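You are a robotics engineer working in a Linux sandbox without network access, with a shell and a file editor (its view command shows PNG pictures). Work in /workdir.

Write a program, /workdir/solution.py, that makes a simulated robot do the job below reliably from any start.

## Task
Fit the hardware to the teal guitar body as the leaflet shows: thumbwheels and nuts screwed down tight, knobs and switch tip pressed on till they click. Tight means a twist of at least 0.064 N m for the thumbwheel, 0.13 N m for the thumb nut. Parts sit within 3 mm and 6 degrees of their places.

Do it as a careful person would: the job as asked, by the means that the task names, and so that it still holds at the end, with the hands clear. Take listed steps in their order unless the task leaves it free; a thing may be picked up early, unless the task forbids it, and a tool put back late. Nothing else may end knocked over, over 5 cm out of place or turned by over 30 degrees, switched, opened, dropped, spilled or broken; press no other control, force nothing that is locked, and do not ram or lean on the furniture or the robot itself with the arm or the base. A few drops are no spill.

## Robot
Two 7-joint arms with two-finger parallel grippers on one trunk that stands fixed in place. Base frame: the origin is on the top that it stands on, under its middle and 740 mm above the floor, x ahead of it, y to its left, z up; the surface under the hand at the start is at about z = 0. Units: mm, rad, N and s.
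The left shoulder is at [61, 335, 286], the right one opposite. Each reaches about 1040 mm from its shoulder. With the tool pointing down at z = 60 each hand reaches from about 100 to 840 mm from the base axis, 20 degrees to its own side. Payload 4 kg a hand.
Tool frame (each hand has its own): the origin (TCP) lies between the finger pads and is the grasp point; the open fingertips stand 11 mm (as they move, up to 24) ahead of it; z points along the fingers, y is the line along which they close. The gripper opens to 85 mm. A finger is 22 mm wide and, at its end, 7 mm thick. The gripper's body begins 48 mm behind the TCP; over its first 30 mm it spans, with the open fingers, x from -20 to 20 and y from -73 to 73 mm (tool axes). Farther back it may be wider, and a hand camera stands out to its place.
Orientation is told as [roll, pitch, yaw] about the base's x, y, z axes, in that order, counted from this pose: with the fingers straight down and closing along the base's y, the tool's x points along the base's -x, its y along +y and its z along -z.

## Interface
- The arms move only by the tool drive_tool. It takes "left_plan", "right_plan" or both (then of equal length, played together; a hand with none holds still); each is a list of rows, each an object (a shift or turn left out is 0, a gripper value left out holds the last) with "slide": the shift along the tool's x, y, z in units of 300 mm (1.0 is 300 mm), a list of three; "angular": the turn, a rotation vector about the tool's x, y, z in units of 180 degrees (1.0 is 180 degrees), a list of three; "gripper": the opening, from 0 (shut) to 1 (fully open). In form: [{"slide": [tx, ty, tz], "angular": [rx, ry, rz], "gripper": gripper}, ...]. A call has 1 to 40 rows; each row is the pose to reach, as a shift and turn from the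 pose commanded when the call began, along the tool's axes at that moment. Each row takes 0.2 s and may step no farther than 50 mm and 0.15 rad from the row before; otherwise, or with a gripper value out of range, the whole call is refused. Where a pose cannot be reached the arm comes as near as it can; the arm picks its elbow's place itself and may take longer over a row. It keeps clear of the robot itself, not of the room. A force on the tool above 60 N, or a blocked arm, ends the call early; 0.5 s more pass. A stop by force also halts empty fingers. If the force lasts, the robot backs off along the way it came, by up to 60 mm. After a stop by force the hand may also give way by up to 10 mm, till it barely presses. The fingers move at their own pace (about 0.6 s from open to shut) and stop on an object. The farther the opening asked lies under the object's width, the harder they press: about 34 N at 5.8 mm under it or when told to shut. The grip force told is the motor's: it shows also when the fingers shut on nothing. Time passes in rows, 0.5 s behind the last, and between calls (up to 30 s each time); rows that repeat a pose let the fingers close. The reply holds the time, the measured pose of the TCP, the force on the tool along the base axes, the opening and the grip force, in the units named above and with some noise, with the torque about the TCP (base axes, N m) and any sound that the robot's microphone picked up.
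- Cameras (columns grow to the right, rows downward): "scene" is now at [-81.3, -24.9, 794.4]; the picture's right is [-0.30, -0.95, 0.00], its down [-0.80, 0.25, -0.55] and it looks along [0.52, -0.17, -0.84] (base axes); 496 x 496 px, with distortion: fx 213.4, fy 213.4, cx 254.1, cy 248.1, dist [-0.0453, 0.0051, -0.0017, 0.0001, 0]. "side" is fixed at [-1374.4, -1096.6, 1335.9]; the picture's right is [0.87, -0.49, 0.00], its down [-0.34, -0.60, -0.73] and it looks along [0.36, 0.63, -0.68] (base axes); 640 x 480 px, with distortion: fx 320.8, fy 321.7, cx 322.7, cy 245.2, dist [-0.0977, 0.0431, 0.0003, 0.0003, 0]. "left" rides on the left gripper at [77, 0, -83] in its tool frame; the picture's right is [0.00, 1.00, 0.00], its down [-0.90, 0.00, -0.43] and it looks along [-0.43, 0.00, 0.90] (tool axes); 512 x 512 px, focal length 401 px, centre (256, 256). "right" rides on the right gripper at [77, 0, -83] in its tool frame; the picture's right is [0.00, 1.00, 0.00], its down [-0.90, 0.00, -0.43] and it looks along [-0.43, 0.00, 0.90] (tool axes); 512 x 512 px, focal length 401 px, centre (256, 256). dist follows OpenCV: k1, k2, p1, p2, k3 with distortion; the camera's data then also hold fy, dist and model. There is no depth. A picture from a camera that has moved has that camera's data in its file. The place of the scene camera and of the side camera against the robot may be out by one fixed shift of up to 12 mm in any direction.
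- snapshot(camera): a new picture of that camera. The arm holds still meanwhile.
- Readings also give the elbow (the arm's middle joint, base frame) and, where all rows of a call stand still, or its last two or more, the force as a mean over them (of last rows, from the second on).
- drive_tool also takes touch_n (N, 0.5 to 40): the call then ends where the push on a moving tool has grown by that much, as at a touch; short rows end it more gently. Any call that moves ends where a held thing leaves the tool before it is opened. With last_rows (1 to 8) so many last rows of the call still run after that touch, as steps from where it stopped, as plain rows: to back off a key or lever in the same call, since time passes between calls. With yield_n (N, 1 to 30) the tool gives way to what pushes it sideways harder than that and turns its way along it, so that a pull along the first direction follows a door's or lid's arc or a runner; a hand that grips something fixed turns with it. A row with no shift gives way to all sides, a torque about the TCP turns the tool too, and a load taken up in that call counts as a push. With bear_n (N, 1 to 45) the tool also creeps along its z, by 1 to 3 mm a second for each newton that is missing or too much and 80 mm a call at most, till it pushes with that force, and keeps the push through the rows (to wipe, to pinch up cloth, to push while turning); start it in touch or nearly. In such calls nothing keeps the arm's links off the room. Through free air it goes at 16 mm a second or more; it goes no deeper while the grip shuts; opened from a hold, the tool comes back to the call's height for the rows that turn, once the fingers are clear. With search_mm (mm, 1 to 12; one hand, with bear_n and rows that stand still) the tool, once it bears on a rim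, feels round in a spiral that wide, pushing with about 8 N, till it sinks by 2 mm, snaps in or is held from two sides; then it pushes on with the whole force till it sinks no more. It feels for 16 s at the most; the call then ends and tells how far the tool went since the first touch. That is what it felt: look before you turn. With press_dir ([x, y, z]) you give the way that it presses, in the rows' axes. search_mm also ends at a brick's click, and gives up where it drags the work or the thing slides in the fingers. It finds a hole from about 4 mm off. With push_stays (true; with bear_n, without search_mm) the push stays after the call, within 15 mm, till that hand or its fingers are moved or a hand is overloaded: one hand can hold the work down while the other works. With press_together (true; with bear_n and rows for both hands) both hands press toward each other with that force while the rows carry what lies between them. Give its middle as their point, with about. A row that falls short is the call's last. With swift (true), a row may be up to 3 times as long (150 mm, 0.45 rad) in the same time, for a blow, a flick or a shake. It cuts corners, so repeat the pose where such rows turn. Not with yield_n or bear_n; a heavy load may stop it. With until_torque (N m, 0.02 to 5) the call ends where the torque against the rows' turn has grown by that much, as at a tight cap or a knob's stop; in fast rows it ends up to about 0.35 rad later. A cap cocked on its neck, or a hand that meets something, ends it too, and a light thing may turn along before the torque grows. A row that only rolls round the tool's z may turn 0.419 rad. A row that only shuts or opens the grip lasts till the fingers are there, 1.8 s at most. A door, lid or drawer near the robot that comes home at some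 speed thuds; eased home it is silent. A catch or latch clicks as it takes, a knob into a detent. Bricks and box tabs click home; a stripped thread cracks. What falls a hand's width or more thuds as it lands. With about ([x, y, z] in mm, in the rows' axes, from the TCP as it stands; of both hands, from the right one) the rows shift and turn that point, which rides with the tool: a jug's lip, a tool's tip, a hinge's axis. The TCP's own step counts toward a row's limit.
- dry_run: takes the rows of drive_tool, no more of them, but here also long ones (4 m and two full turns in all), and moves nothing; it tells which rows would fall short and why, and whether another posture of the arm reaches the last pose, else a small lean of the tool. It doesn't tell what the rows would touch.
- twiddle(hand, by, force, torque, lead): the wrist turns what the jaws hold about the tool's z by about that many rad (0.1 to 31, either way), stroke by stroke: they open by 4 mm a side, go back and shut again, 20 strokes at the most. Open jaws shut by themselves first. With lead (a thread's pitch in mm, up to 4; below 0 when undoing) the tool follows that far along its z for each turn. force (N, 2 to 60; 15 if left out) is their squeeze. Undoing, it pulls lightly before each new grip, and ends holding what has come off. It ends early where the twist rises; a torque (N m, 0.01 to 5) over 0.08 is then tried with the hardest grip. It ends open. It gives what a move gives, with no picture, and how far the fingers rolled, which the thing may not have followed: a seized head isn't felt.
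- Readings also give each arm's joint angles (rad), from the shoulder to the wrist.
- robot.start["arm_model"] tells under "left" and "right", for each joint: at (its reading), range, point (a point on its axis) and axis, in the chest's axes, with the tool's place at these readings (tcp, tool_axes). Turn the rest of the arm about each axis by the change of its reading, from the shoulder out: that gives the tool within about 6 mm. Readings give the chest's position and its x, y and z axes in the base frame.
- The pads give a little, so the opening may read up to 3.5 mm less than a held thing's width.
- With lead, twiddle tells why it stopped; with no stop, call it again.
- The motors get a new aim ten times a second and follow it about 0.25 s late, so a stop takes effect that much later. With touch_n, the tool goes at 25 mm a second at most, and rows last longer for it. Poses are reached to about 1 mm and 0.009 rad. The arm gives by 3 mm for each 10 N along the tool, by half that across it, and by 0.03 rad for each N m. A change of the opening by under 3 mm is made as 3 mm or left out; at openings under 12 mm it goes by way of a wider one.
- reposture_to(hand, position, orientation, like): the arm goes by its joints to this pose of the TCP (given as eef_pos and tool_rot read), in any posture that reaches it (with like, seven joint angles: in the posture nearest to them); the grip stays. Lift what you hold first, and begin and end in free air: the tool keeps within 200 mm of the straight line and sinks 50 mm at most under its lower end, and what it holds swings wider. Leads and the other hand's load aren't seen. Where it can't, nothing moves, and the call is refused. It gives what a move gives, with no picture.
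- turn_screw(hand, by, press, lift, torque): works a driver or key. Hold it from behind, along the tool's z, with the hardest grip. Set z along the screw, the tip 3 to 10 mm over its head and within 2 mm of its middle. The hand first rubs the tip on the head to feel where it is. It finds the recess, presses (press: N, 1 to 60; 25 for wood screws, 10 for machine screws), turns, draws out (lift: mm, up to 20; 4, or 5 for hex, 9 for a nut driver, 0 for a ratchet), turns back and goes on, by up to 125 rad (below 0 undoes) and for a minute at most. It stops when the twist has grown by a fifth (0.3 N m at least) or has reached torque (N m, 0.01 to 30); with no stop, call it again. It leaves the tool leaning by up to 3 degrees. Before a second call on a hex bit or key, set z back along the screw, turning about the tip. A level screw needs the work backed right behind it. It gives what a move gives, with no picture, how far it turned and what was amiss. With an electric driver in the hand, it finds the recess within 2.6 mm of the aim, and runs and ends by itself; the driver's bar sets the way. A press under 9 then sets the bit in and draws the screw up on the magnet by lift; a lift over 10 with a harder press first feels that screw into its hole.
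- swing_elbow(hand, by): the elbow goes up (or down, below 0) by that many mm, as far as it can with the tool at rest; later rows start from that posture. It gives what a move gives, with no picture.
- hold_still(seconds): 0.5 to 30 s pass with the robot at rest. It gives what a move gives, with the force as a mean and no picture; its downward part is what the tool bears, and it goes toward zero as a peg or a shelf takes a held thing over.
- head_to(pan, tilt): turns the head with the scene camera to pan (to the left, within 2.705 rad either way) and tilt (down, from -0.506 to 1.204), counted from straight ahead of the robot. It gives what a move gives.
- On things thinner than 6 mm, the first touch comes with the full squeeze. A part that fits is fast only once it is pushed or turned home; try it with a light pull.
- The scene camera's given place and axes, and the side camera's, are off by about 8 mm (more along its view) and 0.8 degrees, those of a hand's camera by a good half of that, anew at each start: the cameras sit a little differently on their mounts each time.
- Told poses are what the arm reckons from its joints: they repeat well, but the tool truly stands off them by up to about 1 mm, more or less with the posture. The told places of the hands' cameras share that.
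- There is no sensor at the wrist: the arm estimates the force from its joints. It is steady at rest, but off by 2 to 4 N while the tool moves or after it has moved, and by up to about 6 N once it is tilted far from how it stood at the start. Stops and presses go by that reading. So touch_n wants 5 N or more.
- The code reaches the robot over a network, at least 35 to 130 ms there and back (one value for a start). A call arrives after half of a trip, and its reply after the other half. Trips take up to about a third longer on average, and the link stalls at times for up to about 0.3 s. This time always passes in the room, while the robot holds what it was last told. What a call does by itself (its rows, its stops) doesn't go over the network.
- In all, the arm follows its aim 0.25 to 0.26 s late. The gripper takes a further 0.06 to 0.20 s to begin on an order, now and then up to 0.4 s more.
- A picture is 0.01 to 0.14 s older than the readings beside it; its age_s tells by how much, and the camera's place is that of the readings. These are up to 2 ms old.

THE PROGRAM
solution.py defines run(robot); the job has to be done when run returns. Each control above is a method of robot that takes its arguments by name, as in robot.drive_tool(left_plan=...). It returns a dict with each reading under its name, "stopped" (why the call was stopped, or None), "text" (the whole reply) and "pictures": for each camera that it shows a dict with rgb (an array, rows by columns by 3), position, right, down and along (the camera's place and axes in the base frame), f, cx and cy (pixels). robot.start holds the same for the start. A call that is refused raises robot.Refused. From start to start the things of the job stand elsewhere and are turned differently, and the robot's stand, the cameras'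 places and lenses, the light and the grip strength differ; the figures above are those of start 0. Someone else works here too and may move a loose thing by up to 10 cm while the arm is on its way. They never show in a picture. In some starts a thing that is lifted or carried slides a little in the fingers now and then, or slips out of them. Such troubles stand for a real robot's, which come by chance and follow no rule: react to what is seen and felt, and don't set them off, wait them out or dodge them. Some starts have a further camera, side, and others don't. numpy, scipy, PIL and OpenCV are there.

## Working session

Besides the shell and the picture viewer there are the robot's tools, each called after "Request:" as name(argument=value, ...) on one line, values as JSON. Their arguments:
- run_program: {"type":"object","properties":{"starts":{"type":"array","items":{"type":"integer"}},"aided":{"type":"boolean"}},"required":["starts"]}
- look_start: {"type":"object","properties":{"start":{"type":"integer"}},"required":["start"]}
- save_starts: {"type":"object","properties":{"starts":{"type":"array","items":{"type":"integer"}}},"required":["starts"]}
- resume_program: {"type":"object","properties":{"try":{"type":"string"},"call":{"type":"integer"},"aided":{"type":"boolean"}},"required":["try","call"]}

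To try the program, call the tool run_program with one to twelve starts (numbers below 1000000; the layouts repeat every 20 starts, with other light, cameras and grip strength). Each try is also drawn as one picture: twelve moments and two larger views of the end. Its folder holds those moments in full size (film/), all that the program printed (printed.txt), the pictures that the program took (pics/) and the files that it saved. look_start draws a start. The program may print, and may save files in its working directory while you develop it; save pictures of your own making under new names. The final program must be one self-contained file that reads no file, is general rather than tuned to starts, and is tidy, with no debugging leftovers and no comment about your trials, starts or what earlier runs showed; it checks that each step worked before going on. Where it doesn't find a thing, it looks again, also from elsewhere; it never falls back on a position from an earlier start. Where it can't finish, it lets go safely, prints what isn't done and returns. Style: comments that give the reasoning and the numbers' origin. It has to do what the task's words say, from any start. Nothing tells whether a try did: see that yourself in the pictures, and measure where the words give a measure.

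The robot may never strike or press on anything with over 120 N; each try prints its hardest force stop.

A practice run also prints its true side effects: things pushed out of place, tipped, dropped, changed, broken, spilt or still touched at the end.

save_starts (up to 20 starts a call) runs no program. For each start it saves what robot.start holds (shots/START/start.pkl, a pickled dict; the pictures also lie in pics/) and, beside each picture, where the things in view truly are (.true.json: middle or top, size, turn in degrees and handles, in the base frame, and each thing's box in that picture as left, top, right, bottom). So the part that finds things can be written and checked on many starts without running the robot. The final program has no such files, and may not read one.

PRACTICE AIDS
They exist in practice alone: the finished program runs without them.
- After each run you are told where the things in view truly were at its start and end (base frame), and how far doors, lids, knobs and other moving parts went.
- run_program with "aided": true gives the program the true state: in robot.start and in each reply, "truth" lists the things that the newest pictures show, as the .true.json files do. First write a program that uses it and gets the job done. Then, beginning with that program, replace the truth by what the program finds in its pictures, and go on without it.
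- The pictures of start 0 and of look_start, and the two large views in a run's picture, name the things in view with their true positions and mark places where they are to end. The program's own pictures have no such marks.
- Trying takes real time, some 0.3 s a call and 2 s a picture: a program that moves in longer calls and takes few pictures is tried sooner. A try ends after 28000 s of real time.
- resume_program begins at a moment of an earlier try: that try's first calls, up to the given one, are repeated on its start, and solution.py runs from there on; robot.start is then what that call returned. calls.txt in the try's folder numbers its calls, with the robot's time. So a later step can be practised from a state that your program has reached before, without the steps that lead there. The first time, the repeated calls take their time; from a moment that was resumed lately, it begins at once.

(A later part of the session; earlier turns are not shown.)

```bash
cd /workdir; cat src/k_work.py
```

```text
# ---------------------------------------------------------------- measuring from near

HOVER = 22.0    # how far over a thing the hand stops to look


class Inspector(Bench):
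    """Measures parts and seats with the camera of the hand that is going to work on them."""

    def hover_over(self, part, pose):
        """pose raised till the fingertips are HOVER above the part."""
        return pose.shifted(UP * (part.prism().top + HOVER - pose.apply([0, 0, tip_reach(0)])[2]))

    def look_twice(self, arm, hover, points, but=None):
        """Two pictures of these points for depth, the second from hover.

        The tool's axes stay as they will be for the work, so that errors of arm and camera cancel."""
        heading = turn_z(math.atan2(hover.R[1, 0], hover.R[0, 0]))
        # Set back by 55 mm the camera is nearly over the thing.
        poses = [hover.shifted(heading @ shift) for shift in (
            (-55, 0, 5), (-55, 0, 40), (-30, 45, 25), (-30, -45, 25), (0, 45, 40), (0, -45, 40), (45, 0, 40), (0, 0, 70))]
        views = self.look_from(arm, [Choice(k / 2 + 5 * (1 - share), pose) for k, (pose, share)
                                     in enumerate(zip(poses, arm.would_show(poses, points))) if share > 0.4])
        self.go(arm, hover, but)
        return views + [arm.look()]

    def missing(self, part):
        self.parts.remove(part)
        self.phantoms.append(part)
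        print(f'The {part.kind.name} is not at {part.middle[:2].round()}; looking for it.')
        self.seek(part.kind, part.middle)

    def refit_loose(self, arm, part, pose):
        """Measure a loose part from over this tool pose. Returns the last picture, or None if it is not there."""
        kind, before, doubts = part.kind, part.pose, self.doubts(part)
        views = self.look_twice(arm, self.hover_over(part, pose), before.apply(kind.corners), part)
        floor = self.room.floor(part.middle)
        match = part.measure(views, kind.edges, 6, span(1.5, 1.5), floor).mean()
        if len(kind.marks) and not part.lies:
            # Glare may hide the marks too, but then their edges still match.
            marked = any(shows_marks(view, kind, part.frame) for view in views)
            if marked if part.inverted else not marked and match < 0.6:
                part.swap_ends()
                match = part.measure(views, kind.edges, 3, span(1.5, 1.5), floor).mean()
        paint = max(paint_fits(view, part.posture, part.frame) for view in views)
        log('loose', kind.name, 'at', part.middle, 'off', part.pose.p - before.p, round(wrap(part.pose.yaw - before.yaw), 3), 'match', match, 'paint', round(paint, 2))  # DEV
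        log_fit(views, kind, part.pose)  # DEV
        # Good fits match by 0.65 and more. What has been found here a second time is believed more readily.
        if match < (0.35 if doubts else 0.5) or paint < 0.3 * (match < 0.7 or not doubts):
            part.pose = before
            self.missing(part)
            return None
        if kind in PRESSED_ON and not part.lies:
            if all(part.shows_hole(view, 0 if part.inverted else kind.height) for view in views) != part.inverted:
                part.swap_ends()
        return views[-1]

    def tell_ends(self, part):
        """Look at one end of a lying part to see whether that is the one with the hole, if a hand gets there."""
        kind, obstacles = part.kind, self.obstacles(part)
        poses = [self.hover_over(part, part.frame @ Pose(R=tool_axes(heading + skew, lean)) @ Pose(-UP * 24))
                 for heading in (0, math.pi) for skew in (0, -0.3, 0.3, -0.55, 0.55) for lean in (-0.25, 0)]
        part.ends_tried = True
        arm, pose = self.handiest(poses, hand_balls(2 * kind.radius, 30), obstacles)
        arm.grip(2 * kind.radius + 30)
        view = self.refit_loose(arm, part, pose)
        if view is not None:
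            facing_top = part.pose.local(view.camera.p)[2] > 0
            if part.shows_hole(view, kind.height * facing_top) == facing_top:
                part.swap_ends()
            part.ends_known = True
            self.ground(part)

    def refit_held(self, arm, view):
        """Measure how the part sits in the fingers: it may have slid or turned between the pads."""
        kind, tool = arm.load.kind, view.tool
        pads = tool @ Pose(UP * (tip_reach(arm.width) - 4))
        own = pads.inverse() @ tool @ arm.held
        normal = unit(np.cross(tool.R[:, 1], pads.p - view.camera.p))
        axes = np.column_stack([normal, tool.R[:, 1], np.cross(normal, tool.R[:, 1])])
        # One picture does not tell how far away the part is, so that is left out of the fit.
        skew = 0.01 * bool(kind.period)
        fits = []
        for pitch, play in (((0,), 0.002), (span(0.44, 0.04), 0.03)):
            spread = [1, 0.6, 0.02, skew, play, skew]
            pose, _ = locate([view], kind.edges.moved(own), pads, spread, axes, x=span(8), pitch=pitch)
            # The grip is known to 0.35 mm. What the part is off by more, it has slid downwards.
            off = (pose.p - pads.p) @ normal
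            way = 0.35 ** 2 * normal + max(0, 4 * off ** 2 - 0.35 ** 2) * normal[2] * UP
            pose = pose.shifted(off * (way / (way @ normal) - normal))
            fits.append(locate([view], kind.edges.moved(own), pose, spread, axes))
        log('held', kind.name, *[x for pose, match in fits for x in (pads.local(pose.p), Rotation.from_matrix(pads.R.T @ pose.R).as_rotvec(degrees=True), match, '|')])  # DEV
        (straight_on, plain_match), (turned, match) = fits
        arm.held = gripped(tool, Part(kind, (turned if match[0] > plain_match[0] + 0.1 else straight_on) @ own))
        log_fit([view], kind, tool @ arm.held)  # DEV

    def landmarks(self, views):
        """The edges of the body and of the fitted parts that these pictures can show."""
        fitted = [part for part in self.parts if part.seat is not None]
        shapes = [(None, LANDMARKS.moved(self.body))] + [(part, part.kind.proud.moved(part.pose)) for part in fitted]
        kept = []
        for owner, edges in shapes:
            rays = np.array([unit(view.camera.p - edges.points) for view in views])
            points = edges.points + rays * np.array([0, 3, 7, 12, 18, 26])[:, None, None, None]
            shown = np.any([view.shows(view.project(edges.points)) for view in views], 0)
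            for part in fitted:
                if part is not owner:
                    shown &= part.prism().gaps(points, 0.01).min((0, 1)) > 0
            kept.append(edges[shown])
        return join(kept)

    def refit_body(self, views, seat, kind, poses, least=0.45):
        """Measure the body's pose at a seat, past a part of this kind with these poses in the pictures.

        Returns whether it is about where it was."""
        views = [copy.copy(view) for view in views]
        for view, pose in zip(views, poses):
            view.usable = view.usable.copy()
            for corners in kind.blocks:
                view.hide(pose.apply(corners), 4)
        at = self.body @ seat
        edges = self.landmarks(views).moved(at.inverse())
        found, match = locate(views, edges, at, [1, 1, 1, 0, 0, 0.01], x=span(4), y=span(4), z=span(1), yaw=span(0.01, 0.01))
        log('body', 'off', found.p - at.p, round(np.degrees(wrap(found.yaw - at.yaw)), 2), 'match', match, 'points', len(edges.points))  # DEV
        if match.max() >= least:
            self.set_body(found @ seat.inverse())
        return match.max() >= least

    def regain_body(self, arm):
        """Find the body from above, and then its fittings. Returns whether it has been moved."""
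        before, views = self.body, self.refind_body(arm)
        views += self.look_from(arm, [Choice(abs(lean - 0.3), aimed(self.body.p, heading, lean, 260))
                                      for heading in np.arange(12) * math.pi / 6 for lean in (0, 0.3, 0.6)])
        if views:
            edges = self.landmarks(views).moved(self.body.inverse())
            found, match = locate(views, edges, self.body, [1, 1, 1, 0, 0, 0.01],
                                  x=span(9, 1.5), y=span(9, 1.5), yaw=span(0.06, 0.012))
            log('regained', found.p - before.p, np.degrees(found.yaw - before.yaw), match)  # DEV
            self.set_body(found)
        distance, angle = before.gap(self.body)
        return distance > 3 or angle > 0.02

    def examine(self, arm, hover, part, seat):
        """Measure where a part is on its seat, and count it as fitted if all is right."""
        kind = part.kind
        views = self.look_twice(arm, hover, part.pose.apply(kind.corners), part)
        if not self.refit_body(views, seat, kind, [part.pose] * 2) and self.regain_body(arm):
            raise Trouble('the body has been moved')
        part.pose = home = min((self.body @ seat @ alike for alike in kind.alike), key=lambda pose: pose.gap(part.pose)[1])
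        match = part.measure(views, kind.proud, 2, np.arange(-2, kind.entry - seat.p[2] + 2), home.p[2] - 1)
        off, angle = home.local(part.pose.p), home.gap(part.pose)[1]
        log('seat', kind.name, 'off', off, 'angle', round(np.degrees(angle), 1), 'match', match)  # DEV
        log_fit(views, kind, part.pose)  # DEV
        if match.mean() < 0.4:
            self.missing(part)
        # Two thirds of the 3 mm and 6 degrees allowed leave room for the measurement's own error.
        elif np.linalg.norm(off * [1, 1, 1 if off[2] > 0 else 0.5]) < 2 and angle < 0.07:
            if part.fast or kind not in (*THREADS, *PRESSED_ON):
                part.home, part.seat = seat, self.body.inverse() @ part.pose


# ---------------------------------------------------------------- the work

STAND_OFF = 150.0   # how far back one hand waits before it takes a part from the other


def corner_first(entry, held):
    """Tool poses that hook a pickup into its cavity, from the pose at which it is level with the rim.

    It has 0.6 mm of play a side, and caught on the rim it turns in the fingers and wedges. Tilted, one
    corner enters with 2 mm to spare; laid against the cavity's corner it then levels out inside."""
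    level = entry @ held
    # The corner that is away from the hand, so that the tilt stands the hand up.
    x, y, _ = np.where(entry.R[:, 2] @ level.R > 0, 1, -1)
    corner = Pose((19 * x, 35 * y, 0))
    return [level @ corner @ Pose((out * x, out * y, z), turn(tilt * np.array([-0.065 * y, 0.11 * x, 0])))
            @ corner.inverse() @ held.inverse()
            for tilt, out, z in ((1, -1.5, 3), (1, -1.5, -2.5), (1, 1.3, -2.5), (0.5, 1.3, -2.5), (0, 1.3, -2.5), (0, 0, -4))]


class Fitter(Inspector):
    """Picks, places, screws and presses, and looks whether each has worked."""

    # ---- taking and putting down

    def take(self, move):
        """Returns whether the hand now holds the part."""
        arm, part = move.arm, move.part
        planned, posture = part.frame, part.posture
        arm.grip(move.width + SPARE)
        if self.refit_loose(arm, part, move.pick) is None:
            return False
        pick = part.frame @ planned.inverse() @ move.pick
        if pick.gap(move.pick)[0] > 4 or part.posture is not posture:
            self.ground(part)
            return False
        self.failures.append(pick)
        if not arm.can_follow(straight(arm.aim, pick)):
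            raise Trouble(f'the {arm.name} arm does not get down to the {part.kind.name}')
        above = self.hover_over(part, pick).p[2] - HOVER - pick.p[2]
        arm.approach(pick, (above + 11, above + 3))
        short = arm.feel(pick, step=3)
        log('down', round(short, 2), arm.pose.p - pick.p, 'lift', arm.lift)  # DEV
        if short > 2:
            raise Trouble(f'the fingers met something {short:.0f} mm above the grip on the {part.kind.name}')
        self.shut(arm, part, move.width, pick)
        self.failures.pop()
        arm.slide(arm.aim.shifted(UP * 36))
        return True

    @staticmethod
    def shut(arm, part, width, pick):
        arm.grip(0)
        arm.settle()
        log('shut', round(arm.width, 1), 'of', width, 'moved', arm.pose.p - pick.p, 'lift', arm.lift)  # DEV
        # The pads give, so the opening reads up to 3.5 mm less than the width.
        if not -4.5 < arm.width - width < 2:
            raise Trouble(f'the fingers shut to {arm.width:.0f} mm on a {part.kind.name} of {width:.0f} mm')
        # The pads bring the part to their middle; the other two ways it stays as the hand met it.
        arm.load, arm.holding = part, arm.width
        arm.held = gripped(pick, part).shifted(arm.pose.local(pick.p) * [1, 0, 1])

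    def let_go(self, arm):
        """Open the fingers and go straight up, clear of the part."""
        part, arm.load = arm.load, None
        part.pose, part.ends_tried = arm.pose @ arm.held, False
        arm.grip(arm.holding + 1.5 + SPARE)
        arm.slide(self.hover_over(part, arm.aim))

    def put_down(self, arm, target):
        """Stand or lay what the hand holds on the table."""
        part = arm.load
        _, pose = self.placing(arm, part.kind, arm.held, arm.holding + 1.5, target, self.obstacles())
        if pose is None:
            raise Trouble(f'there is no room to put the {part.kind.name} down')
        release = pose @ arm.held
        self.go(arm, pose.shifted(UP * 40))
        self.refit_held(arm, arm.look())
        pose = release @ arm.held.inverse()
        arm.approach(pose, (18, 6))
        unloaded = arm.lift
        short = arm.feel(pose.shifted(-UP * 1.2))
        log('put down', round(short, 2), arm.lift - unloaded)  # DEV
        arm.ease(unloaded)
        self.let_go(arm)
        part.pose = Pose(part.pose.p, release.R).shifted(UP * (self.room.floor(part.middle) - part.frame.p[2]))

    def set_aside(self, arm):
        """Put what the hand holds down wherever there is room, upright if the grip allows."""
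        kind, spots = arm.load.kind, self.free_spots(arm.load, (arm.pose.p + arm.shoulder) / 2)
        for posture, spot, k in itertools.product((kind.standing, kind.lying, kind.inverted), spots, range(4)):
            if arm.load is not None:
                with contextlib.suppress(Trouble):
                    self.put_down(arm, upright(spot, k * QUARTER) @ posture.offset)
                arm.check_load()

    def meeting(self, giver):
        """Where the held part can be passed on: the giver's pose, and the other hand's grip from the part's top."""
        taker, held, mine = self.other(giver), giver.held, hand_balls(giver.width, SPARE)

        def cost(grip):
            theirs = hand_balls(grip.width, SPARE)
            between = (held @ grip.tool).apply(theirs[:, :3])[:, None] - mine[:, :3]
            return grip.cost - min((np.linalg.norm(between, axis=-1) - theirs[:, 3:] - mine[:, 3]).min(), 20) / 5

        grip = min(grips(Part(giver.load.kind, Pose()), True), key=cost)
        steps = np.arange(16) * math.pi / 8
        turns = [turn_z(yaw) @ turn_y(tilt) @ tool_axes(roll) for yaw in steps for tilt in steps[1:5] for roll in steps]
        options = []
        for place, axes in itertools.product(((420, 0, 200), (450, 130, 330), (450, -130, 330)), turns):
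            pose = Pose(place, axes)
            stops = [(arm, tool @ Pose(-UP * back)) for back in (0, STAND_OFF)
                     for arm, tool in ((giver, pose), (taker, pose @ held @ grip.tool))]
            # Neither hand points upwards or reaches across from the other's side.
            if all(stop.R[2, 2] < 0.2 and arm.side * stop.R[1, 2] < 0.05 for arm, stop in stops):
                strain = sum(arm.strain(stop) for arm, stop in stops)
                options += [(strain + place[2] / 100 + self.bad_luck(pose), pose, stops)] * (strain < math.inf)
        obstacles = self.obstacles()
        for _, pose, stops in sorted(options, key=lambda option: option[0]):
            if all(self.clearance(arm, [stop], mine, obstacles, 10)[0] > 0 for arm, stop in stops):
                return pose, grip
        raise Trouble(f'there is no room to turn the {giver.load.kind.name} over')

    def hand_over(self, giver):
        """Turn a long part the right way up: the other hand takes it from its top and puts it down."""
        part, taker = giver.load, self.other(giver)
        pose, grip = self.meeting(giver)
        self.failures.append(pose)
        self.go(giver, pose)
        self.refit_held(giver, giver.look())
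        part.pose = giver.pose @ giver.held
        pick = part.pose @ grip.tool
        taker.grip(grip.width + SPARE)
        if not self.travel(taker, pick @ Pose(-UP * STAND_OFF)):
            raise Trouble(f'the {taker.name} hand has no free way to the other')
        try:
            taker.slide(pick @ Pose(-UP * 35))
            taker.settle()
            taker.feel(pick, step=3)
            log('met', taker.pose.local(pick.p), np.degrees(taker.pose.gap(pick)[1]), taker.read('contact_force'))  # DEV
            if taker.pose.gap(pick)[0] > 2.5:
                raise Trouble(f'the {taker.name} hand does not get round the {part.kind.name}')
            self.shut(taker, part, grip.width, pick)
            giver.load = None
        finally:
            # Whichever hand does not have the part backs out.
            leaving = giver if taker.load is part else taker
            leaving.grip(max(leaving.width, grip.width) + SPARE)
            leaving.slide(leaving.aim @ Pose(-UP * STAND_OFF))
        self.failures.pop()
        self.set_aside(taker)

    # ---- fitting

    def line_up(self, arm, seat):
        """Bring the held part over its seat and measure both. Returns the tool pose at which to let go."""
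        kind, least = arm.load.kind, 0.45
        for _ in range(4):
            _, pose = self.placing(arm, kind, arm.held, arm.holding + 1.5, self.body @ seat, self.obstacles())
            if pose is None:
                raise Trouble(f'the {kind.name} cannot be brought to its seat in this grip')
            release = self.body.inverse() @ pose @ arm.held
            hover = pose.shifted(UP * (max(kind.entry, 8) + HOVER - release.p[2]))
            views = self.look_twice(arm, hover, (self.body @ seat).apply(kind.corners))
            self.refit_held(arm, views[-1])
            if not self.refit_body(views, seat, kind, [view.tool @ arm.held for view in views], least):
                # If it is where it was after all, the pictures are merely poor.
                least = 0.45 if self.regain_body(arm) else 0.2
                continue
            goal = self.body @ release @ arm.held.inverse()
            distance, angle = goal.gap(pose)
            if distance < 5 and angle < 0.08:
                return goal
        raise Trouble(f'the {kind.name} and its seat are not seen clearly enough')

    def insert(self, arm, seat):
        """Lower the held part onto its seat, press it on if it is of that kind, and let go."""
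        part, kind = arm.load, arm.load.kind
        goal = self.line_up(arm, seat)

        def depth(pose):
            return kind.entry - self.body.local((pose @ arm.held).p)[2]

        entry, full = goal.shifted(UP * depth(goal)), kind.entry - seat.p[2]
        # A threaded part stops where its thread begins, and one that is pressed on 2 mm before its click.
        wanted = min(depth(goal), full - THREADS.get(kind, 2 * (kind in PRESSED_ON))) - 1.2
        arm.approach(entry, (16, 11, 7, 3.5))
        unloaded, arm.heard_click = arm.lift, False
        log('above', arm.pose.p - entry.p, np.degrees(arm.pose.gap(goal)[1]), 'depth wanted', wanted)  # DEV
        lead_in = corner_first(entry, arm.held) if kind in PICKUPS else []
        arm.feel(*lead_in, goal.shifted(-UP * 1.2 * (depth(goal) > full - 1)))
        log('lowered', arm.pose.p - entry.p, np.degrees(arm.pose.gap(goal)[1]), 'depth', depth(arm.pose), 'force', arm.read('contact_force'), 'lift', arm.lift - unloaded)  # DEV
        if depth(arm.pose) < wanted:
            arm.slide(Pose(arm.aim.p, goal.R))
            arm.push(10, search_mm=6 if self.bad_luck(goal) else 4)
            log('searched', arm.pose.p - entry.p, 'depth', depth(arm.pose), 'force', arm.read('contact_force'))  # DEV
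        if depth(arm.pose) < min(wanted, 6):
            self.failures.append(goal)
            arm.ease(unloaded)
            arm.slide(arm.aim.shifted(UP * HOVER))
            raise Trouble(f'the {kind.name} does not go onto its seat')
        # The pads hold about 27 N along the fingers; off its shaft, so much would turn the part over.
        for force in (19, 26):
            if kind in PRESSED_ON and not arm.heard_click and (force < 20 or depth(arm.pose) > wanted):
                arm.push(force)
                log('pressed', force, 'depth', depth(arm.pose), arm.heard_click)  # DEV
        part.fast = kind in PRESSED_ON and arm.heard_click
        arm.ease(unloaded)
        log('eased', 'depth', depth(arm.pose), 'lift', arm.lift - unloaded)  # DEV
        self.let_go(arm)
        self.examine(arm, arm.aim, part, seat)

    def started(self, kind, seat):
        """The part that is on this seat's post or shaft and only needs screwing or pressing home, if any."""
        for part in self.parts:
            if part.kind is kind and part.seat is None and kind in (*THREADS, *PRESSED_ON):
                x, y, z = self.body.local(part.pose.p) - seat.p
                if math.hypot(x, y) < 2.2 and -4 < z < kind.entry - seat.p[2] - 1 and part.pose.R[2, 2] > 0.99:
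                    return part
        return None

    def come_over(self, part, seat, hold):
        """Bring a hand upright over a started part and look again. Returns the arm and its pose for this hold."""
        tool = tool_for(hold, 0, -PAD_HALF)
        poses = [part.frame @ alike @ tool for alike in part.kind.alike]
        arm, pose = self.handiest(poses, hand_balls(hold.width, SPARE), self.obstacles(part))
        arm.grip(2 * part.kind.radius + SPARE)
        self.examine(arm, self.hover_over(part, pose), part, seat)
        return arm, Pose([*self.body.apply(seat.p)[:2], part.pose.p[2] + tool.p[2]], pose.R)

    def tighten(self, part, seat):
        kind = part.kind
        arm, pose = self.come_over(part, seat, holds(kind)[0])
        if self.started(kind, seat) is not part:
            return
        way = max(0, self.body.local(part.pose.p)[2] - seat.p[2])
        arm.approach(pose, (kind.height + 14, kind.height + 7, kind.height + 2))
        if arm.feel(pose, step=3) > 2:
            raise Trouble(f'the fingers do not get round the {kind.name}')
        turns, stopped = 0.0, None
        for _ in range(14):
            # One turn a call. The arm does not follow steps as fine as the thread, so it is set down in between.
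            before, stopped = stopped, arm.call('twiddle', hand=arm.name, by=2 * math.pi, lead=PITCH, force=25,
                                                torque=TORQUES[kind])
            rolled = float(re.search(r'fingers rolled: *(-?[\d.]+)', arm.reply['text']).group(1))
            turns += rolled / (2 * math.pi)
            arm.settle()
            log('twiddled', rolled, stopped, 'off', arm.pose.p - pose.p, 'way', way, 'width', arm.width, 'F', arm.read('contact_force'))  # DEV
            # A single stop may be a mere snag; tight is what stops again without turning on.
            if before and stopped and rolled < 0.3:
                part.fast = 'torque' in stopped
                break
            axes = turn_z(arm.pose.yaw - pose.yaw) @ pose.R
            arm.slide(Pose(pose.p - UP * min(turns * PITCH, way), axes))
        arm.grip(2 * kind.radius + SPARE)
        arm.slide(self.hover_over(part, arm.aim))
        self.examine(arm, self.hover_over(part, pose), part, seat)

    def press_home(self, part, seat):
        """Press with the shut fingertips on a part that has not clicked in the grip."""
        arm, pose = self.come_over(part, seat, Hold(0, 0, 0, 0, 0, part.kind.height))
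        if self.started(part.kind, seat) is not part:
            return
        arm.grip(0)
        arm.approach(pose, (12, 4))
        unloaded, arm.heard_click = arm.lift, False
        arm.feel(pose.shifted(-UP * 6))
        arm.push(36)
        log('pressed home', arm.pose.p - pose.p, arm.heard_click)  # DEV
        arm.ease(unloaded)
        arm.slide(self.hover_over(part, arm.aim))
        # Having borne more than any of these fits needs, it is judged by its height alone.
        part.fast = True
        arm.grip(2 * part.kind.radius + SPARE)
        self.examine(arm, arm.aim, part, seat)

    # ---- the job

    def step_towards(self, kind, seat):
        """Do the next thing that brings a part of this kind nearer to being fitted."""
        for arm in self.arms:
            if arm.load is not None:
                return self.insert(arm, seat)
        part = self.started(kind, seat)
        if part is not None:
            return (self.tighten if kind in THREADS else self.press_home)(part, seat)
        loose = [part for part in self.parts if part.kind is kind and part.seat is None]
        if not loose:
            return self.seek(kind)
        for part in loose:
            if part.lies and kind in PRESSED_ON and not part.ends_known and not part.ends_tried:
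                return self.tell_ends(part)
        moves = [move for move in (self.next_move(part, seat) for part in loose) if move]
        if not moves:
            # Either more pictures open a way, or it is no such part and is looked for anew.
            self.look_round(loose[0])
            if self.next_move(loose[0], seat) is None:
                self.missing(loose[0])
            raise Trouble(f'no hand had room to take a {kind.name}')
        target = self.body @ seat
        move = min(moves, key=lambda move: move.cost + 3 * (move.target.gap(target)[0] > 1))
        log('move', kind.name, move.arm.name, 'cost', round(move.cost, 2), 'w', move.width, 'lean', round(math.asin(move.pick.R[2, 0]), 2), 'from', move.part.middle, 'to', move.target.p)  # DEV
        if not self.take(move):
            return None
        if move.target.gap(target)[0] < 1:
            return self.insert(move.arm, seat)
        if move.part.needs_both_hands:
            return self.hand_over(move.arm)
        return self.put_down(move.arm, move.target)

    def recover(self, arm, regrip):
        """After trouble: look for what has fallen, and get an empty hand up out of whatever it is in."""
        arm.settle()
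        part = arm.load
        if arm.lost_load:
            arm.load, part.pose = None, arm.pose @ arm.held
            self.parts.remove(part)
            arm.slide(arm.aim.shifted(UP * 30 * (arm.aim.p[2] < 130)))
            self.seek(part.kind, part.middle)
        elif part is not None and (regrip or not part.stands):
            self.set_aside(arm)
        elif part is None and not arm.parked and arm.aim.p[2] < 130:
            arm.grip(arm.width + SPARE)
            arm.slide(arm.aim.shifted(UP * 40))

    def fit(self, kind, seat):
        troubles = 0
        for _ in range(24):
            if seat not in self.free_seats(kind):
                return
            log_step(self, kind, seat)  # DEV
            try:
                self.step_towards(kind, seat)
            except Trouble as trouble:
                log('TROUBLE', trouble)  # DEV
                troubles += 1
                if troubles > 7:
                    raise
                print(f'Trying again: {trouble}.')
                for arm in self.arms:
                    with contextlib.suppress(Trouble):
                        self.recover(arm, troubles % 2 == 0)
        raise Trouble(f'the {kind.name} does not end up fitted')

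    def finish(self):
        """Put down whatever is still held, take the hands away and tell what is not done."""
        for arm in self.arms:
            with contextlib.suppress(Trouble):
                if arm.load is not None:
                    self.set_aside(arm)
            if arm.lost_load:
                arm.load = None
        for arm in self.arms * 2:
            with contextlib.suppress(Trouble):
                self.park(arm)
        undone = [kind.name for kind in LEAFLET_ORDER for _ in self.free_seats(kind)]
        print('Not done: ' + ', '.join(undone) + '.' if undone else 'All parts are fitted.')


def run(robot):
    fitter = Fitter(robot)
    try:
        fitter.survey()
        for kind in LEAFLET_ORDER:
            for seat in kind.seats:
                fitter.fit(kind, seat)
    except Trouble as trouble:
        print(f'Stopped: {trouble}.')
    finally:
        fitter.finish()
```

View /workdir/start0/pics/000_scene.png

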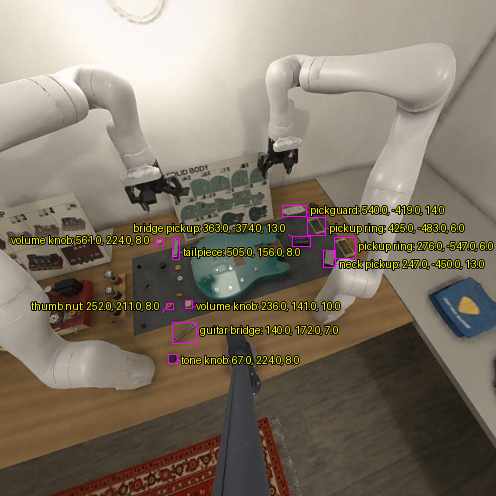

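```bash
cd /workdir; ls runs | tr '\n' ' '; ls dev | tr '\n' ' '; cat dev/ds.py dev/ed.py dev/lg.sh dev/t_plan.py dev/t_hand.py; df -h . | tail -1; free -m
```

```text
002_start0 003_start0 004_start0 005_start0 006_start0 007_start0 008_start0 009_start10 009_start12 009_start17 009_start7 010_start0 010_start1 010_start10 010_start11 010_start2 010_start3 010_start4 010_start5 010_start6 010_start7 010_start8 010_start9 011_start10 011_start12 011_start13 011_start14 011_start15 011_start16 011_start17 011_start18 011_start19 011_start8 012_start13 012_start2 012_start5 012_start8 012_start9 013_start5 014_start10 014_start13 014_start17 014_start19 014_start5 014_start8 015_start13 015_start19 015_start2 015_start8 016_start20 016_start21 016_start22 016_start27 016_start29 016_start30 016_start31 016_start32 016_start33 016_start34 016_start37 016_start39 017_start20 017_start21 017_start23 017_start25 017_start26 017_start30 017_start32 017_start33 017_start35 017_start36 017_start37 017_start39 018_start0 018_start1 018_start2 018_start3 018_start4 018_start5 018_start6 018_start8 ba0.npy ba0.py ba1.npy ba1.py base.py bodies.pkl build.sh cal.pkl cam.py dry.pkl ds.py e1.py e2.py e3.py e4.py e5.py e6.py e7.py e8.py ed.py ex1.py ex2.py ex3.py ex4.py ex5.py ex6.py ex7.py ex8.py find.pkl lg.sh maps.py mont.py outline.py parts0.py posts0.py posts1.py pp.py prop.pkl rv.py src_014 src_016 stat.py survey_main.py t1.py t10.py t11.py t12.py t2.py t3.py t4.py t5.py t6.py t7.py t8.py t9.py t_cal.py t_dry.py t_dry2.py t_f.py t_fall.py t_find.py t_find2.py t_h.py t_hand.py t_hand2.py t_k.py t_knob.py t_knob2.py t_knob3.py t_knob4.py t_m.py t_near.py t_pin.py t_plan.py t_prop.py t_prop2.py t_room.py t_tip.py t_tip2.py t_v.py t_why.py t_why2.py t_x.py tail.py truth.pkl v import pickle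,glob,sys,time,numpy as np
sys.path.insert(0,'/workdir/dev')
exec(''.join(open(f).read() for f in sorted(glob.glob('/workdir/src/*.py'))))
cv2.setNumThreads(1)
np.set_printoptions(suppress=True,linewidth=200,precision=2)
def dataset(L):
    f=f'/workdir/runs/011_start{L}/data.pkl' if L in (8,10) or L>=12 else f'/workdir/runs/010_start{L}/data.pkl'
    return pickle.load(open(f,'rb'))
TRUTH=pickle.load(open('/workdir/dev/truth.pkl','rb'))
NAME={'guitar bridge':'bridge','tailpiece spacer':'spacer'}
C=pickle.load(open('/workdir/dev/cal.pkl','rb'))
def mkview(x,m,w=85):
    v=View(x['pic']).remount(m)
    for c in hand_corners(w): v.hide(Pose(x['p'],x['R']).apply(c))
    return v
def views(L):
    d=dataset(L); out=[]
    for a in ('left','right'):
        if (L,a) in C:
            m,p,y=C[L,a]
            V=[mkview(x,m) for x in d['data'] if x['tag']=='survey' and x['arm']==a]
            g=mat_colour(V,upright(p,y))
            for v in V: v.grey=g
            out+=V
    return out
def log(*a): print(*a)
def log_call(*a): pass
log_view=log_fit=log_state=log_step=log_call
def sub(f,a,b,n=1):
    s=open(f).read(); assert s.count(a)>=1,(f,a); assert n!=1 or s.count(a)==1,(f,a,s.count(a)); open(f,'w').write(s.replace(a,b))
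def between(f,a,b,new):
    s=open(f).read(); i=s.index(a); j=s.index(b,i) if b else len(s); open(f,'w').write(s[:i]+new+s[j:])
#!/bin/bash
# lg.sh RUN [from-pattern] [lines]
grep -v -e 'swing_elbow' -e '^  File' -e '^    [~^a-z]' -e '^$' /workdir/runs/$1/log.txt | awk '!/ found / || $2!="#33" && $2!="#34" && $2!="#32"' | sed -e 's/np.float64//g' -e 's/  */ /g' -e 's/\[ /[/g' | cut -c1-${W:-170}
from ds import *
R=pickle.load(open('dev/find.pkl','rb')); K={k.name:k for k in LEAFLET_ORDER}
class Rb: start={f'{n}_{k}':v for n in('left','right') for k,v in (('eef_pos',[0,0,0]),('tool_rot',[0,0,0]))}
def bench(L):
    b=Fitter(Rb); m,p,y=C[L,'left']; b.body=upright(p,y)
    P=select([(s,Part(K[n],Pose(p,Rm))) for s,n,p,Rm in R[L] if s>.5 or True],[])
    P=[p for p in P if b.body.local(p.middle)[0]>-480]
    b.parts=P; b.room=Room(views(L),b.body,[q.prism() for q in P])
    for p in P: b.ground(p)
    kept=[part.pose.apply(lifted(box(100, 24) if part.kind is GUARD else circle(24), 0)) for part in P if part.kind.rest]
    if kept: b.plank=[Prism(hull(np.vstack(kept)), b.room.floor(kept[0].mean(0)) + GUARD.rest, 0.5)]
    return b
def one(L):
    b=bench(L); out=[]; t0=time.time()
    for kind in LEAFLET_ORDER:
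        for seat in kind.seats:
            loose=[p for p in b.parts if p.kind is kind and p.seat is None]
            if not loose: b.parts.append(Part(kind,b.body@seat)); b.parts[-1].seat=seat; out.append(kind.name[:5]+':-'); continue
            o=''
            for it in range(4):
                ms=[m for m in (b.next_move(p,seat) for p in loose) if m]
                if not ms: o+='NONE'; part=loose[0]; break
                t=b.body@seat; m=min(ms,key=lambda m:m.cost+3*(m.target.gap(t)[0]>1)); part=m.part
                for a in b.arms: a.parked=a is not m.arm
                held=m.pick.inverse()@part.pose; pl=b.placing(m.arm,kind,held,m.width,m.target,b.obstacles(part)).pose
                drop=(pl@held).p[2]-m.target.p[2]; lean=math.asin(m.pick.R[2,0])
                o+=f'{m.arm.name[0]}{m.cost:.1f}'+(f'/l{lean:.2f}' if abs(lean)>.01 else '')+(f'/d{drop:.0f}' if drop>.1 else '')+(f'/w{m.width:.0f}' if kind.period else '')
                part.pose=m.target
                if m.target.gap(t)[0]<1: break
                o+='>'
            if kind in TORQUES:
                tool=tool_for(holds(kind)[0],0,-11); fr=b.body@seat
                o+='T'+'%.1f'%min(b.easiest(a,[fr@x@tool for x in kind.alike],hand_balls(19,10),b.obstacles(part)).cost for a in b.arms)
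            part.seat=seat; part.pose=b.body@seat; out.append(kind.name.replace(' ','')[:3]+kind.name[-2:]+':'+o)
    return f'L{L} {time.time()-t0:.0f}s '+' '.join(out)
if __name__=='__main__':
    from multiprocessing import Pool
    for r in Pool(2).imap(one,[int(a) for a in sys.argv[1:]] or range(20)): print(r,flush=True)
import sys; sys.path.insert(0,'/workdir/dev')
from rv import *
for name in ['014_start13','014_start19','014_start8','014_start17']:
  R=Run(name)
  for kind in (BRIDGE,TAILPIECE,SILVER_PICKUP,GUARD):
    for posture in (kind.lying,kind.inverted):
      if posture not in kind.postures: continue
      b=from_survey(R); part=next(p for p in b.parts if p.kind is kind)
      part.pose=upright([*part.middle[:2],2],part.frame.yaw)@posture.offset
      t=time.process_time(); m=b.next_move(part,kind.seats[0])
      if not m: print(kind.name,'no move'); continue
      g=m.arm; set_pose(g,m.pick,m.width); g.load=part; g.held=gripped(m.pick,part); g.holding=m.width; set_pose(g,m.pick.shifted(UP*36)); g.parked=False
      pose,grip=b.meeting(g); tk=b.other(g); pick=pose@g.held@grip.tool
      mine,theirs=hand_balls(g.width,SPARE),hand_balls(grip.width,SPARE)
      gap=(np.linalg.norm(pick.apply(theirs[:,:3])[:,None]-pose.apply(mine[:,:3]),axis=-1)-theirs[:,3:]-mine[:,3]).min()
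      print(kind.name,'lies' if part.lies else 'inv',g.name,'cost %.1f'%m.cost,'at',pose.p,'z',pose.R[:,2],pick.R[:,2],'grip %.1f gap %.0f'%(grip.cost,gap),np.round(g.joints_for(pose),1),np.round(tk.joints_for(pick),1),'%.1fs'%(time.process_time()-t))
      b.go(g,pose); part.pose=pose@g.held; b.travel(tk,pick@Pose(-UP*STAND_OFF)); set_pose(tk,pick,grip.width); tk.load=part; tk.held=gripped(pick,part); tk.holding=grip.width; g.load=None
      set_pose(g,pose@Pose(-UP*STAND_OFF)); b.park(g); assert g.parked
      spots=b.free_spots(part,(tk.pose.p+tk.shoulder)/2)
      for spot,k in itertools.product(spots,range(4)):
          c,p=b.placing(tk,kind,tk.held,grip.width,upright(spot,k*QUARTER),b.obstacles())
          if p: b.go(tk,p.shifted(UP*40)); break
      else: print('no place')
/dev/vda        252G  5.1G   77G   7% /
               total        used        free      shared  buff/cache   available
Mem:            3984         362        3429          13         431        3622
Swap:              0           0           0
```

```bash
cd /workdir; grep -h "END cpu" runs/016_*/log.txt; grep -h "seat pickup ring\|seat pickguard\|seat switch ring" runs/01[2-6]_*/log.txt | sed 's/  */ /g' | cut -c1-140; grep -h "dry run" runs/016_*/log.txt | cut -c1-260 | awk 'NR%25==1' | head -14; ls runs/018_start4 runs/018_start8; W=200 dev/lg.sh 016_start20 | grep -n -B2 -A1 "force" | tail -22
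```

```text
  3422 #282 END cpu 239.71
  3795 #334 END cpu 168.39
  4382 #404 END cpu 374.35
  4953 #454 END cpu 2088.73
  3632 #285 END cpu 1492.09
 11364 #768 END cpu 791.04
  4740 #425 END cpu 1483.64
  3532 #285 END cpu 1451.09
  3918 #311 END cpu 462.16
 506 #59 seat pickup ring off [-0.75 1.02 5.06] tilt 1.0 yaw -0.5 match [0.91 0.91]
 596 #65 seat pickup ring off [ 1.49 -0.57 0.3 ] tilt 0.5 yaw -0.2 match [0.93 0.89]
 701 #74 seat pickup ring off [-0.7 0.97 0.88] tilt 0.4 yaw -0.3 match [0.89 0.89]
 342 #39 seat pickguard off [-0.26 0.59 -0.24] tilt 0.1 yaw 0.4 match [0.94 0.93]
 412 #45 seat switch ring off [ 0.41 0.18 -0.08] tilt 0.4 yaw 0.0 match [0.89 0.85]
 1925 #119 seat pickup ring off [ 0.21 -0.09 -0.36] angle 0.6 match [0.95 0.91]
 1980 #125 seat pickup ring off [ 0.06 0.23 -0.23] angle 0.0 match [0.97 0.91]
 2940 #240 seat switch ring off [-0.7 0.32 -0.64] angle 0.0 match [0.91 0.85]
 2387 #151 seat pickup ring off [-0.05 -0.49 0.9 ] angle 0.0 match [0.94 0.93]
 2441 #157 seat pickup ring off [ 0.37 -0.47 0.24] angle 0.3 match [0.94 0.9 ]
 2494 #163 seat pickguard off [0.01 0.09 0.15] angle 0.6 match [0.93 0.95]
 2548 #169 seat switch ring off [ 0.14 -0.1 0.28] angle 0.0 match [0.89 0.85]
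 2191 #147 seat pickup ring off [-0.21 -1.14 0.16] angle 0.0 match [0.95 0.94]
 2266 #153 seat pickup ring off [ 0.4 -0.4 0.02] angle 0.0 match [0.96 0.9 ]
 3804 #357 seat switch ring off [ 0.34 0.38 -1.12] angle 0.0 match [0.79 0.76]
 3047 #222 seat pickup ring off [ 0.4 0.26 -0.01] angle 0.1 match [0.94 0.88]
 4470 #413 seat switch ring off [0.07 0.34 0.06] angle 0.0 match [0.86 0.79]
 3047 #230 seat pickup ring off [ 0.1 0.17 -0.46] angle 0.4 match [0.91 0.9 ]
 3155 #239 seat pickguard off [ 0.43 -0.34 -0.54] angle 0.6 match [0.94 0.93]
 3210 #245 seat switch ring off [-0.56 -0.1 0.01] angle 0.0 match [0.91 0.83]
 9705 #535 seat pickup ring off [ 1.02 -0.13 -0.51] angle 1.1 match [0.95 0.85]
 9752 #541 seat pickup ring off [ 0.07 0.3 -0.1 ] angle 0.1 match [0.95 0.91]
 3095 #239 seat pickup ring off [-0.26 0.29 0.33] angle 0.5 match [0.94 0.92]
 3378 #265 seat switch ring off [ 0.09 -0.06 0.01] angle 0.0 match [0.89 0.81]
 2990 #235 seat pickup ring off [-0.66 0.07 -0.13] angle 0.3 match [0.93 0.91]
 3043 #241 seat pickguard off [ 0.17 0.11 -0.16] angle 0.1 match [0.94 0.91]
 3092 #247 seat switch ring off [-0.05 -0.16 -0.6 ] angle 0.0 match [0.9 0.82]
 1958 #116 seat pickup ring off [ 0.89 1.29 -0.54] angle 0.6 match [0.95 0.91]
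 2029 #122 seat pickup ring off [-0.3 1.24 -0.65] angle 0.1 match [0.95 0.91]
 2048 #119 seat pickup ring off [-0.47 1.79 -1.53] angle 0.0 match [0.96 0.93]
 2108 #125 seat pickup ring off [-0.05 -0.34 6.91] angle 0.1 match [0.97 0.89]
 2156 #131 seat pickup ring off [ 0.04 -0.22 6.99] angle 0.0 match [0.97 0.88]
 2264 #140 seat pickup ring off [0.01 0.1 7.55] angle 0.2 match [0.96 0.84]
 2800 #187 seat pickup ring off [ 0.97 -0.68 7.77] angle 1.2 match [0.97 0.88]
 2870 #193 seat pickup ring off [ 0.46 -6.4 9.41] angle 3.5 match [0.95 0.74]
 3008 #204 seat pickup ring off [ 0.23 0.43 -0.58] angle 0.2 match [0.95 0.92]
  1202 #90    dry run: left hand would fall short: row 21, 22, 23, 24 (row 21: joint 4 at its end (1 is at the shoulder); short by 10.0 mm and 0.017 rad; no clear posture reaches the last pose from here; it does with the to
  1202 #90    dry run: left hand would fall short: row 31, 32, 33, 34 (row 31: joint 4 at its end (1 is at the shoulder); short by 9.0 mm and 0.0 rad; no clear posture reaches the last pose from here; it does with the tool 
  1202 #90    dry run: left hand would fall short: row 20, 21, 22 (row 20: joint 4 at its end (1 is at the shoulder); short by 49.0 mm and 0.0 rad; no clear posture reaches the last pose from here; it does with the tool tur
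  4296 #398    dry run: left hand would fall short: row 8, 9, 10, 11 (row 8: the arm would meet the other arm; short by 5.0 mm and 0.0 rad; no clear posture reaches the last pose from here; it does with the tool turned by [-
  4296 #398    dry run: left hand would fall short: row 19, 20, 21, 22, 23, 24 (row 19: joint 4 at its end (1 is at the shoulder); short by 12.0 mm and 0.0 rad; no clear posture reaches the last pose from here; it does with 
  4296 #398    dry run: left hand would fall short: row 28, 29, 30, 31, 32, 33 (row 28: joint 4 at its end (1 is at the shoulder); short by 12.0 mm and 0.0 rad; no clear posture reaches the last pose from here; it does with 
  4296 #398    dry run: left hand would fall short: row 20, 21, 22 (row 20: joint 4 at its end (1 is at the shoulder); short by 45.0 mm and 0.0 rad; no clear posture reaches the last pose from here; it does with the tool tur
  4742 #434    dry run: right hand would fall short: row 9, 10, 11, 12 (row 9: the arm would meet the other arm; short by 10.0 mm and 0.0 rad; no clear posture reaches the last pose from here; it does with the tool turned by
  4748 #434    dry run: right hand would fall short: row 13, 14, 15, 16, 17, 18, 19 (row 13: the arm would meet the other arm; short by 4.0 mm and 0.0 rad; no clear posture reaches the last pose from here; it does with the t
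   463 #60    dry run: right hand would fall short: row 9, 10, 11, 12, 13 (row 9: the arm would meet the robot's body; short by 6.0 mm and 0.0 rad; no clear posture reaches the last pose from here; it does with the tool tur
  1076 #71    dry run: right hand would fall short: row 2, 3, 4, 5 (row 2: the arm would meet the other arm; short by 9.0 mm and 0.0 rad; another posture of the arm reaches the last pose)
  1076 #71    dry run: right hand would fall short: row 2, 3, 4, 5, 6, 7, 8, 9 (row 2: the arm would meet the other arm; short by 15.0 mm and 0.0 rad; another posture of the arm reaches the last pose)
  1076 #71    dry run: right hand would fall short: row 2, 3, 4, 5, 6, 7, 8, 9 (row 2: the arm would meet the other arm; short by 15.0 mm and 0.0 rad; another posture of the arm reaches the last pose)
  1076 #71    dry run: right hand would fall short: row 2, 3, 4, 5, 6, 7, 8, 9, 10, 11, 12, 13, 14, 15, 16 (row 2: the arm would meet the other arm; short by 15.0 mm and 0.0 rad; another posture of the arm reaches the last 
runs/018_start4:
calls.txt
dry.pkl
film
film.png
log.txt
pics
printed.txt
solution.py

runs/018_start8:
calls.txt
dry.pkl
film
film.png
log.txt
pics
printed.txt
solution.py
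--
596- 3148 #258 above [-0.13 0.46 4.04] 0.17 depth wanted 8.3
597- 3150 #258 drive_tool {'touch_n': 7} -> None | stops so far: 6, the hardest at 72 N
598: 3150 #258 lowered [0.07 0.26 -10.56] 0.16 depth 10.56 force [-1.2 -1. 2.8] lift 3.6
599- 3152 #258 drive_tool {'bear_n': 19, 'press_dir': [0.0017440668123006183, 3.1139573063446492e-09, 0.9999984791143208]} -> None | heard: snap / stops so far: 6, the hardest at 72 N
--
686- 3270 #268 drive_tool {} -> None | stops so far: 6, the hardest at 72 N
687- 3270 #268 above [-0.17 0.38 3.81] 0.24 depth wanted 8.3
688: 3273 #268 drive_tool {'touch_n': 7} -> stopped in row 11 (right hand): the force on the tool changed by as much as was asked; the commanded pose now lies on the row's line, as far along as the tool g
689- 3274 #268 hold_still {'seconds': 0.5} -> None | stops so far: 6, the hardest at 72 N
690: 3274 #268 lowered [0.03 0.18 -9.19] 0.24 depth 9.19 force [-1.2 1. -0.5] lift 0.9
691- 3276 #268 drive_tool {'bear_n': 19, 'press_dir': [0.003999989333341866, 0.0019999826666989334, 0.9999900000273332]} -> None | heard: snap / stops so far: 6, the hardest at 72 N
--
742- 3327 #274 above [-0.31 0.34 3.59] 0.29 depth wanted 8.3
743- 3329 #274 drive_tool {'touch_n': 7} -> None | stops so far: 6, the hardest at 72 N
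744: 3329 #274 lowered [0.29 0.14 -10.61] 0.23 depth 10.61 force [-3.5 0.8 5.8] lift 5.1
745- 3331 #274 drive_tool {'bear_n': 19, 'press_dir': [0.0017386446853344304, 3.126477650821175e-09, 0.9999984885561871]} -> None | heard: snap / stops so far: 6, the hardest at 72 N
--
796- 3393 #280 above [-0.12 -0.18 2.72] 0.2 depth wanted 8.3
797- 3396 #280 drive_tool {'touch_n': 7} -> None | stops so far: 6, the hardest at 72 N
798: 3396 #280 lowered [0.38 0.02 -10.18] 0.3 depth 10.17 force [0.7 2.1 7.3] lift 6.0
799- 3398 #280 drive_tool {'bear_n': 19, 'press_dir': [-0.04369958640598881, -5.3498943945498145e-08, 0.9990447167909667]} -> None | heard: snap / stops so far: 6, the hardest at 72 N
```

```bash
cd /workdir; cat dev/ex7.py | head -70; W=200 dev/lg.sh 016_start27 | grep -B8 -A3 "neither" | head -30
```

```text
def touches(f, arm, openings):
    probe = Part(SWITCH_RING, Pose())
    spots = f.free_spots(probe, arm.shoulder + [330, -arm.side * 130, 0])
    for spot in spots[:6]:
        poses = [Pose(spot + UP * 23, tool_axes(h)) for h in np.arange(12) * math.pi / 6]
        cost, pose = f.easiest(arm, poses, hand_balls(60, 25), f.obstacles())
        if pose is not None: break
    f.go(arm, pose.shifted(UP * 30))
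    for opening in openings:
        arm.grip(opening); arm.settle()
        goal = Pose([*spot[:2], spot[2] + tip_reach(opening)], pose.R)
        arm.approach(goal, (8, 4)); unloaded = arm.lift
        arm.feel(goal.shifted(-UP * 9), step=1)
        log('TOUCH', arm.name, 'asked', opening, 'width', arm.width, 'height', arm.pose.p[2] - spot[2], 'model', tip_reach(arm.width), 'diff', arm.pose.p[2] - spot[2] - tip_reach(arm.width), 'lift', arm.lift - unloaded, 'floor', spot[2], spot[:2])
        arm.slide(arm.aim.shifted(UP * 18))

def trial(f, part, hold, lean, touch, mode):
    kind = part.kind
    corner = -math.copysign(6 if lean else PAD_HALF, lean)
    def plan():
        holds_ = [hold, hold._replace(heading=hold.heading + math.pi)] if kind is GUARD else [hold]
        poses = [part.frame @ alike @ tool_for(h, lean, corner) for alike in kind.alike for h in holds_]
        arm, pose = f.handiest([p.shifted(UP * 3) for p in poses], hand_balls(hold.width, SPARE), f.obstacles(part))
        return arm, pose.shifted(-UP * 3)
    arm, pick = plan()
    planned = part.frame
    arm.grip(hold.width + SPARE)
    if f.refit_loose(arm, part, pick) is None: raise Trouble('gone')
    if part.pose.R[2, 2] < 0.995: raise Trouble('leans')
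    pick = part.frame @ planned.inverse() @ pick
    foot = part.frame.p[2]
    f.ground(part)
    arm.approach(pick, (part.posture.height + 13, part.posture.height + 6))
    unloaded = arm.lift
    if touch:
        arm.drive([arm.aim], hold.width + 4); arm.settle()
        arm.slide(Pose([*pick.p[:2], arm.aim.p[2]], pick.R))
        short = arm.feel(pick.shifted(-UP * 5), step=1) - 5
        push = arm.lift - unloaded
        arm.ease(unloaded)
    else:
        short = arm.feel(pick, step=3); push = arm.lift - unloaded
    z0 = arm.pose.p[2]
    widths = []
    for opening in {'shut': [0], 'two': [hold.width - 2, 0], 'soft': [hold.width - 3], 'step': [hold.width + 1, hold.width - 3, hold.width - 7]}[mode]:
        arm.grip(opening); widths.append((round(arm.width, 1), float(arm.read('grip_force'))))
    arm.settle()
    rose, w1, lift1 = arm.pose.p[2] - z0, arm.width, arm.lift - unloaded
    base = arm.aim
    stopped = arm.drive(paced(straight(arm.aim, arm.aim.shifted(UP * 30)))); arm.call('hold_still', seconds=2)
    ok = arm.width > hold.width - 4 and arm.read('grip_force') > 8
    log('TRIAL', kind.name, 'foot', foot, 'x', hold.x, 'low', hold.low, 'lean', lean, 'touch', touch, mode, 'OK' if ok else 'FAIL', '| short', short, 'push', push, widths, 'w', w1, 'rose', rose, 'lift', lift1, 'after', arm.width, arm.read('grip_force'), arm.name)
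    if ok:
        arm.load, arm.holding, arm.held = part, arm.width, gripped(pick.shifted(UP * (z0 - pick.p[2])), part)
        f.refit_held(arm, arm.look())
    return arm, base, ok

def put_back(f, arm, base):
    arm.approach(base, (8,)); unloaded = arm.lift
    arm.feel(base.shifted(-UP * 0.3)); arm.ease(unloaded)
    part, pose = arm.load, arm.load.pose
    f.let_go(arm); part.pose = pose

def only(f):
    key = int(abs(f.robot.start['left_eef_pos'][0]) * 10 + abs(f.robot.start['right_eef_pos'][1]) * 1000)
    rng = np.random.default_rng(key)
    modes = ['shut', 'two', 'soft', 'step']
    def guarded(fn):
        try: fn()
 4224 #395 lowered [0.03 -0.75 2.43] 0.15 depth -2.43 force [-0.2 2.4 -0.9] lift 1.7
 4232 #395 drive_tool {'bear_n': 10, 'press_dir': [-0.1504496942081047, 1.2298042062669353e-08, 0.9886176659926161], 'search_mm': 4} -> stopped in row 5 (left hand): it sank and bears again, or is hel
 4233 #395 searched [1.33 -2.35 -6.67] depth 6.66 force [-1.1 3.1 1.1]
 4236 #395 pressed 19 depth 6.96 False
 4242 #395 eased depth 6.76 lift 5.9
 4253 #397 body off [0.02 0.06 0.12] -0.02 match [0.73 0.79] points 994
 4253 #397 seat volume knob off [0.13 -0.54 1.6 ] angle 0.0 match [0.84 0.88]
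 4253 #397 --- volume knob [-13. -98. 2.]
 4253 #397 TROUBLE neither hand gets to [248. -372. 84.]
 4258 #397 --- volume knob [-13. -98. 2.]
 4258 #397 TROUBLE neither hand gets to [248. -372. 84.]
 4261 #397 --- volume knob [-13. -98. 2.]
 4261 #397 TROUBLE neither hand gets to [248. -372. 84.]
 4263 #397 --- volume knob [-13. -98. 2.]
 4263 #397 TROUBLE neither hand gets to [248. -372. 84.]
 4266 #397 --- volume knob [-13. -98. 2.]
 4266 #397 TROUBLE neither hand gets to [248. -372. 84.]
 4268 #397 --- volume knob [-13. -98. 2.]
 4268 #397 TROUBLE neither hand gets to [248. -372. 84.]
 4270 #397 --- volume knob [-13. -98. 2.]
 4270 #397 TROUBLE neither hand gets to [248. -372. 84.]
 4272 #397 --- volume knob [-13. -98. 2.]
 4272 #397 TROUBLE neither hand gets to [248. -372. 84.]
 4272 #397 GAVE UP Traceback (most recent call last):
 ~~~~~~~~~~^^^^^^^^^^^^
 ~~~~~~~~~~~~~~~~~~~~~~~~~~~~~~~~~~~~~~~~~~~~~~~~~~~~~~^^^^^^^^^^^^
 ~~~~~~~~~~~~~~^^^^^^^^^^^^^^^^^^^^^^^^^^^^^^^^^^^^^^^^^^^^^^^^^^^
 ~~~~~~~~~~~~~^^^^^^^^^^^^^^^^^^^^^^^^^^^^^^^^^^^^^^^^^^^^^^^^^^^^^^^^^^^^
<run_path>.Trouble: neither hand gets to [248. -372. 84.]
 4282 #397 --- volume knob [-63. -116. 2.]
```

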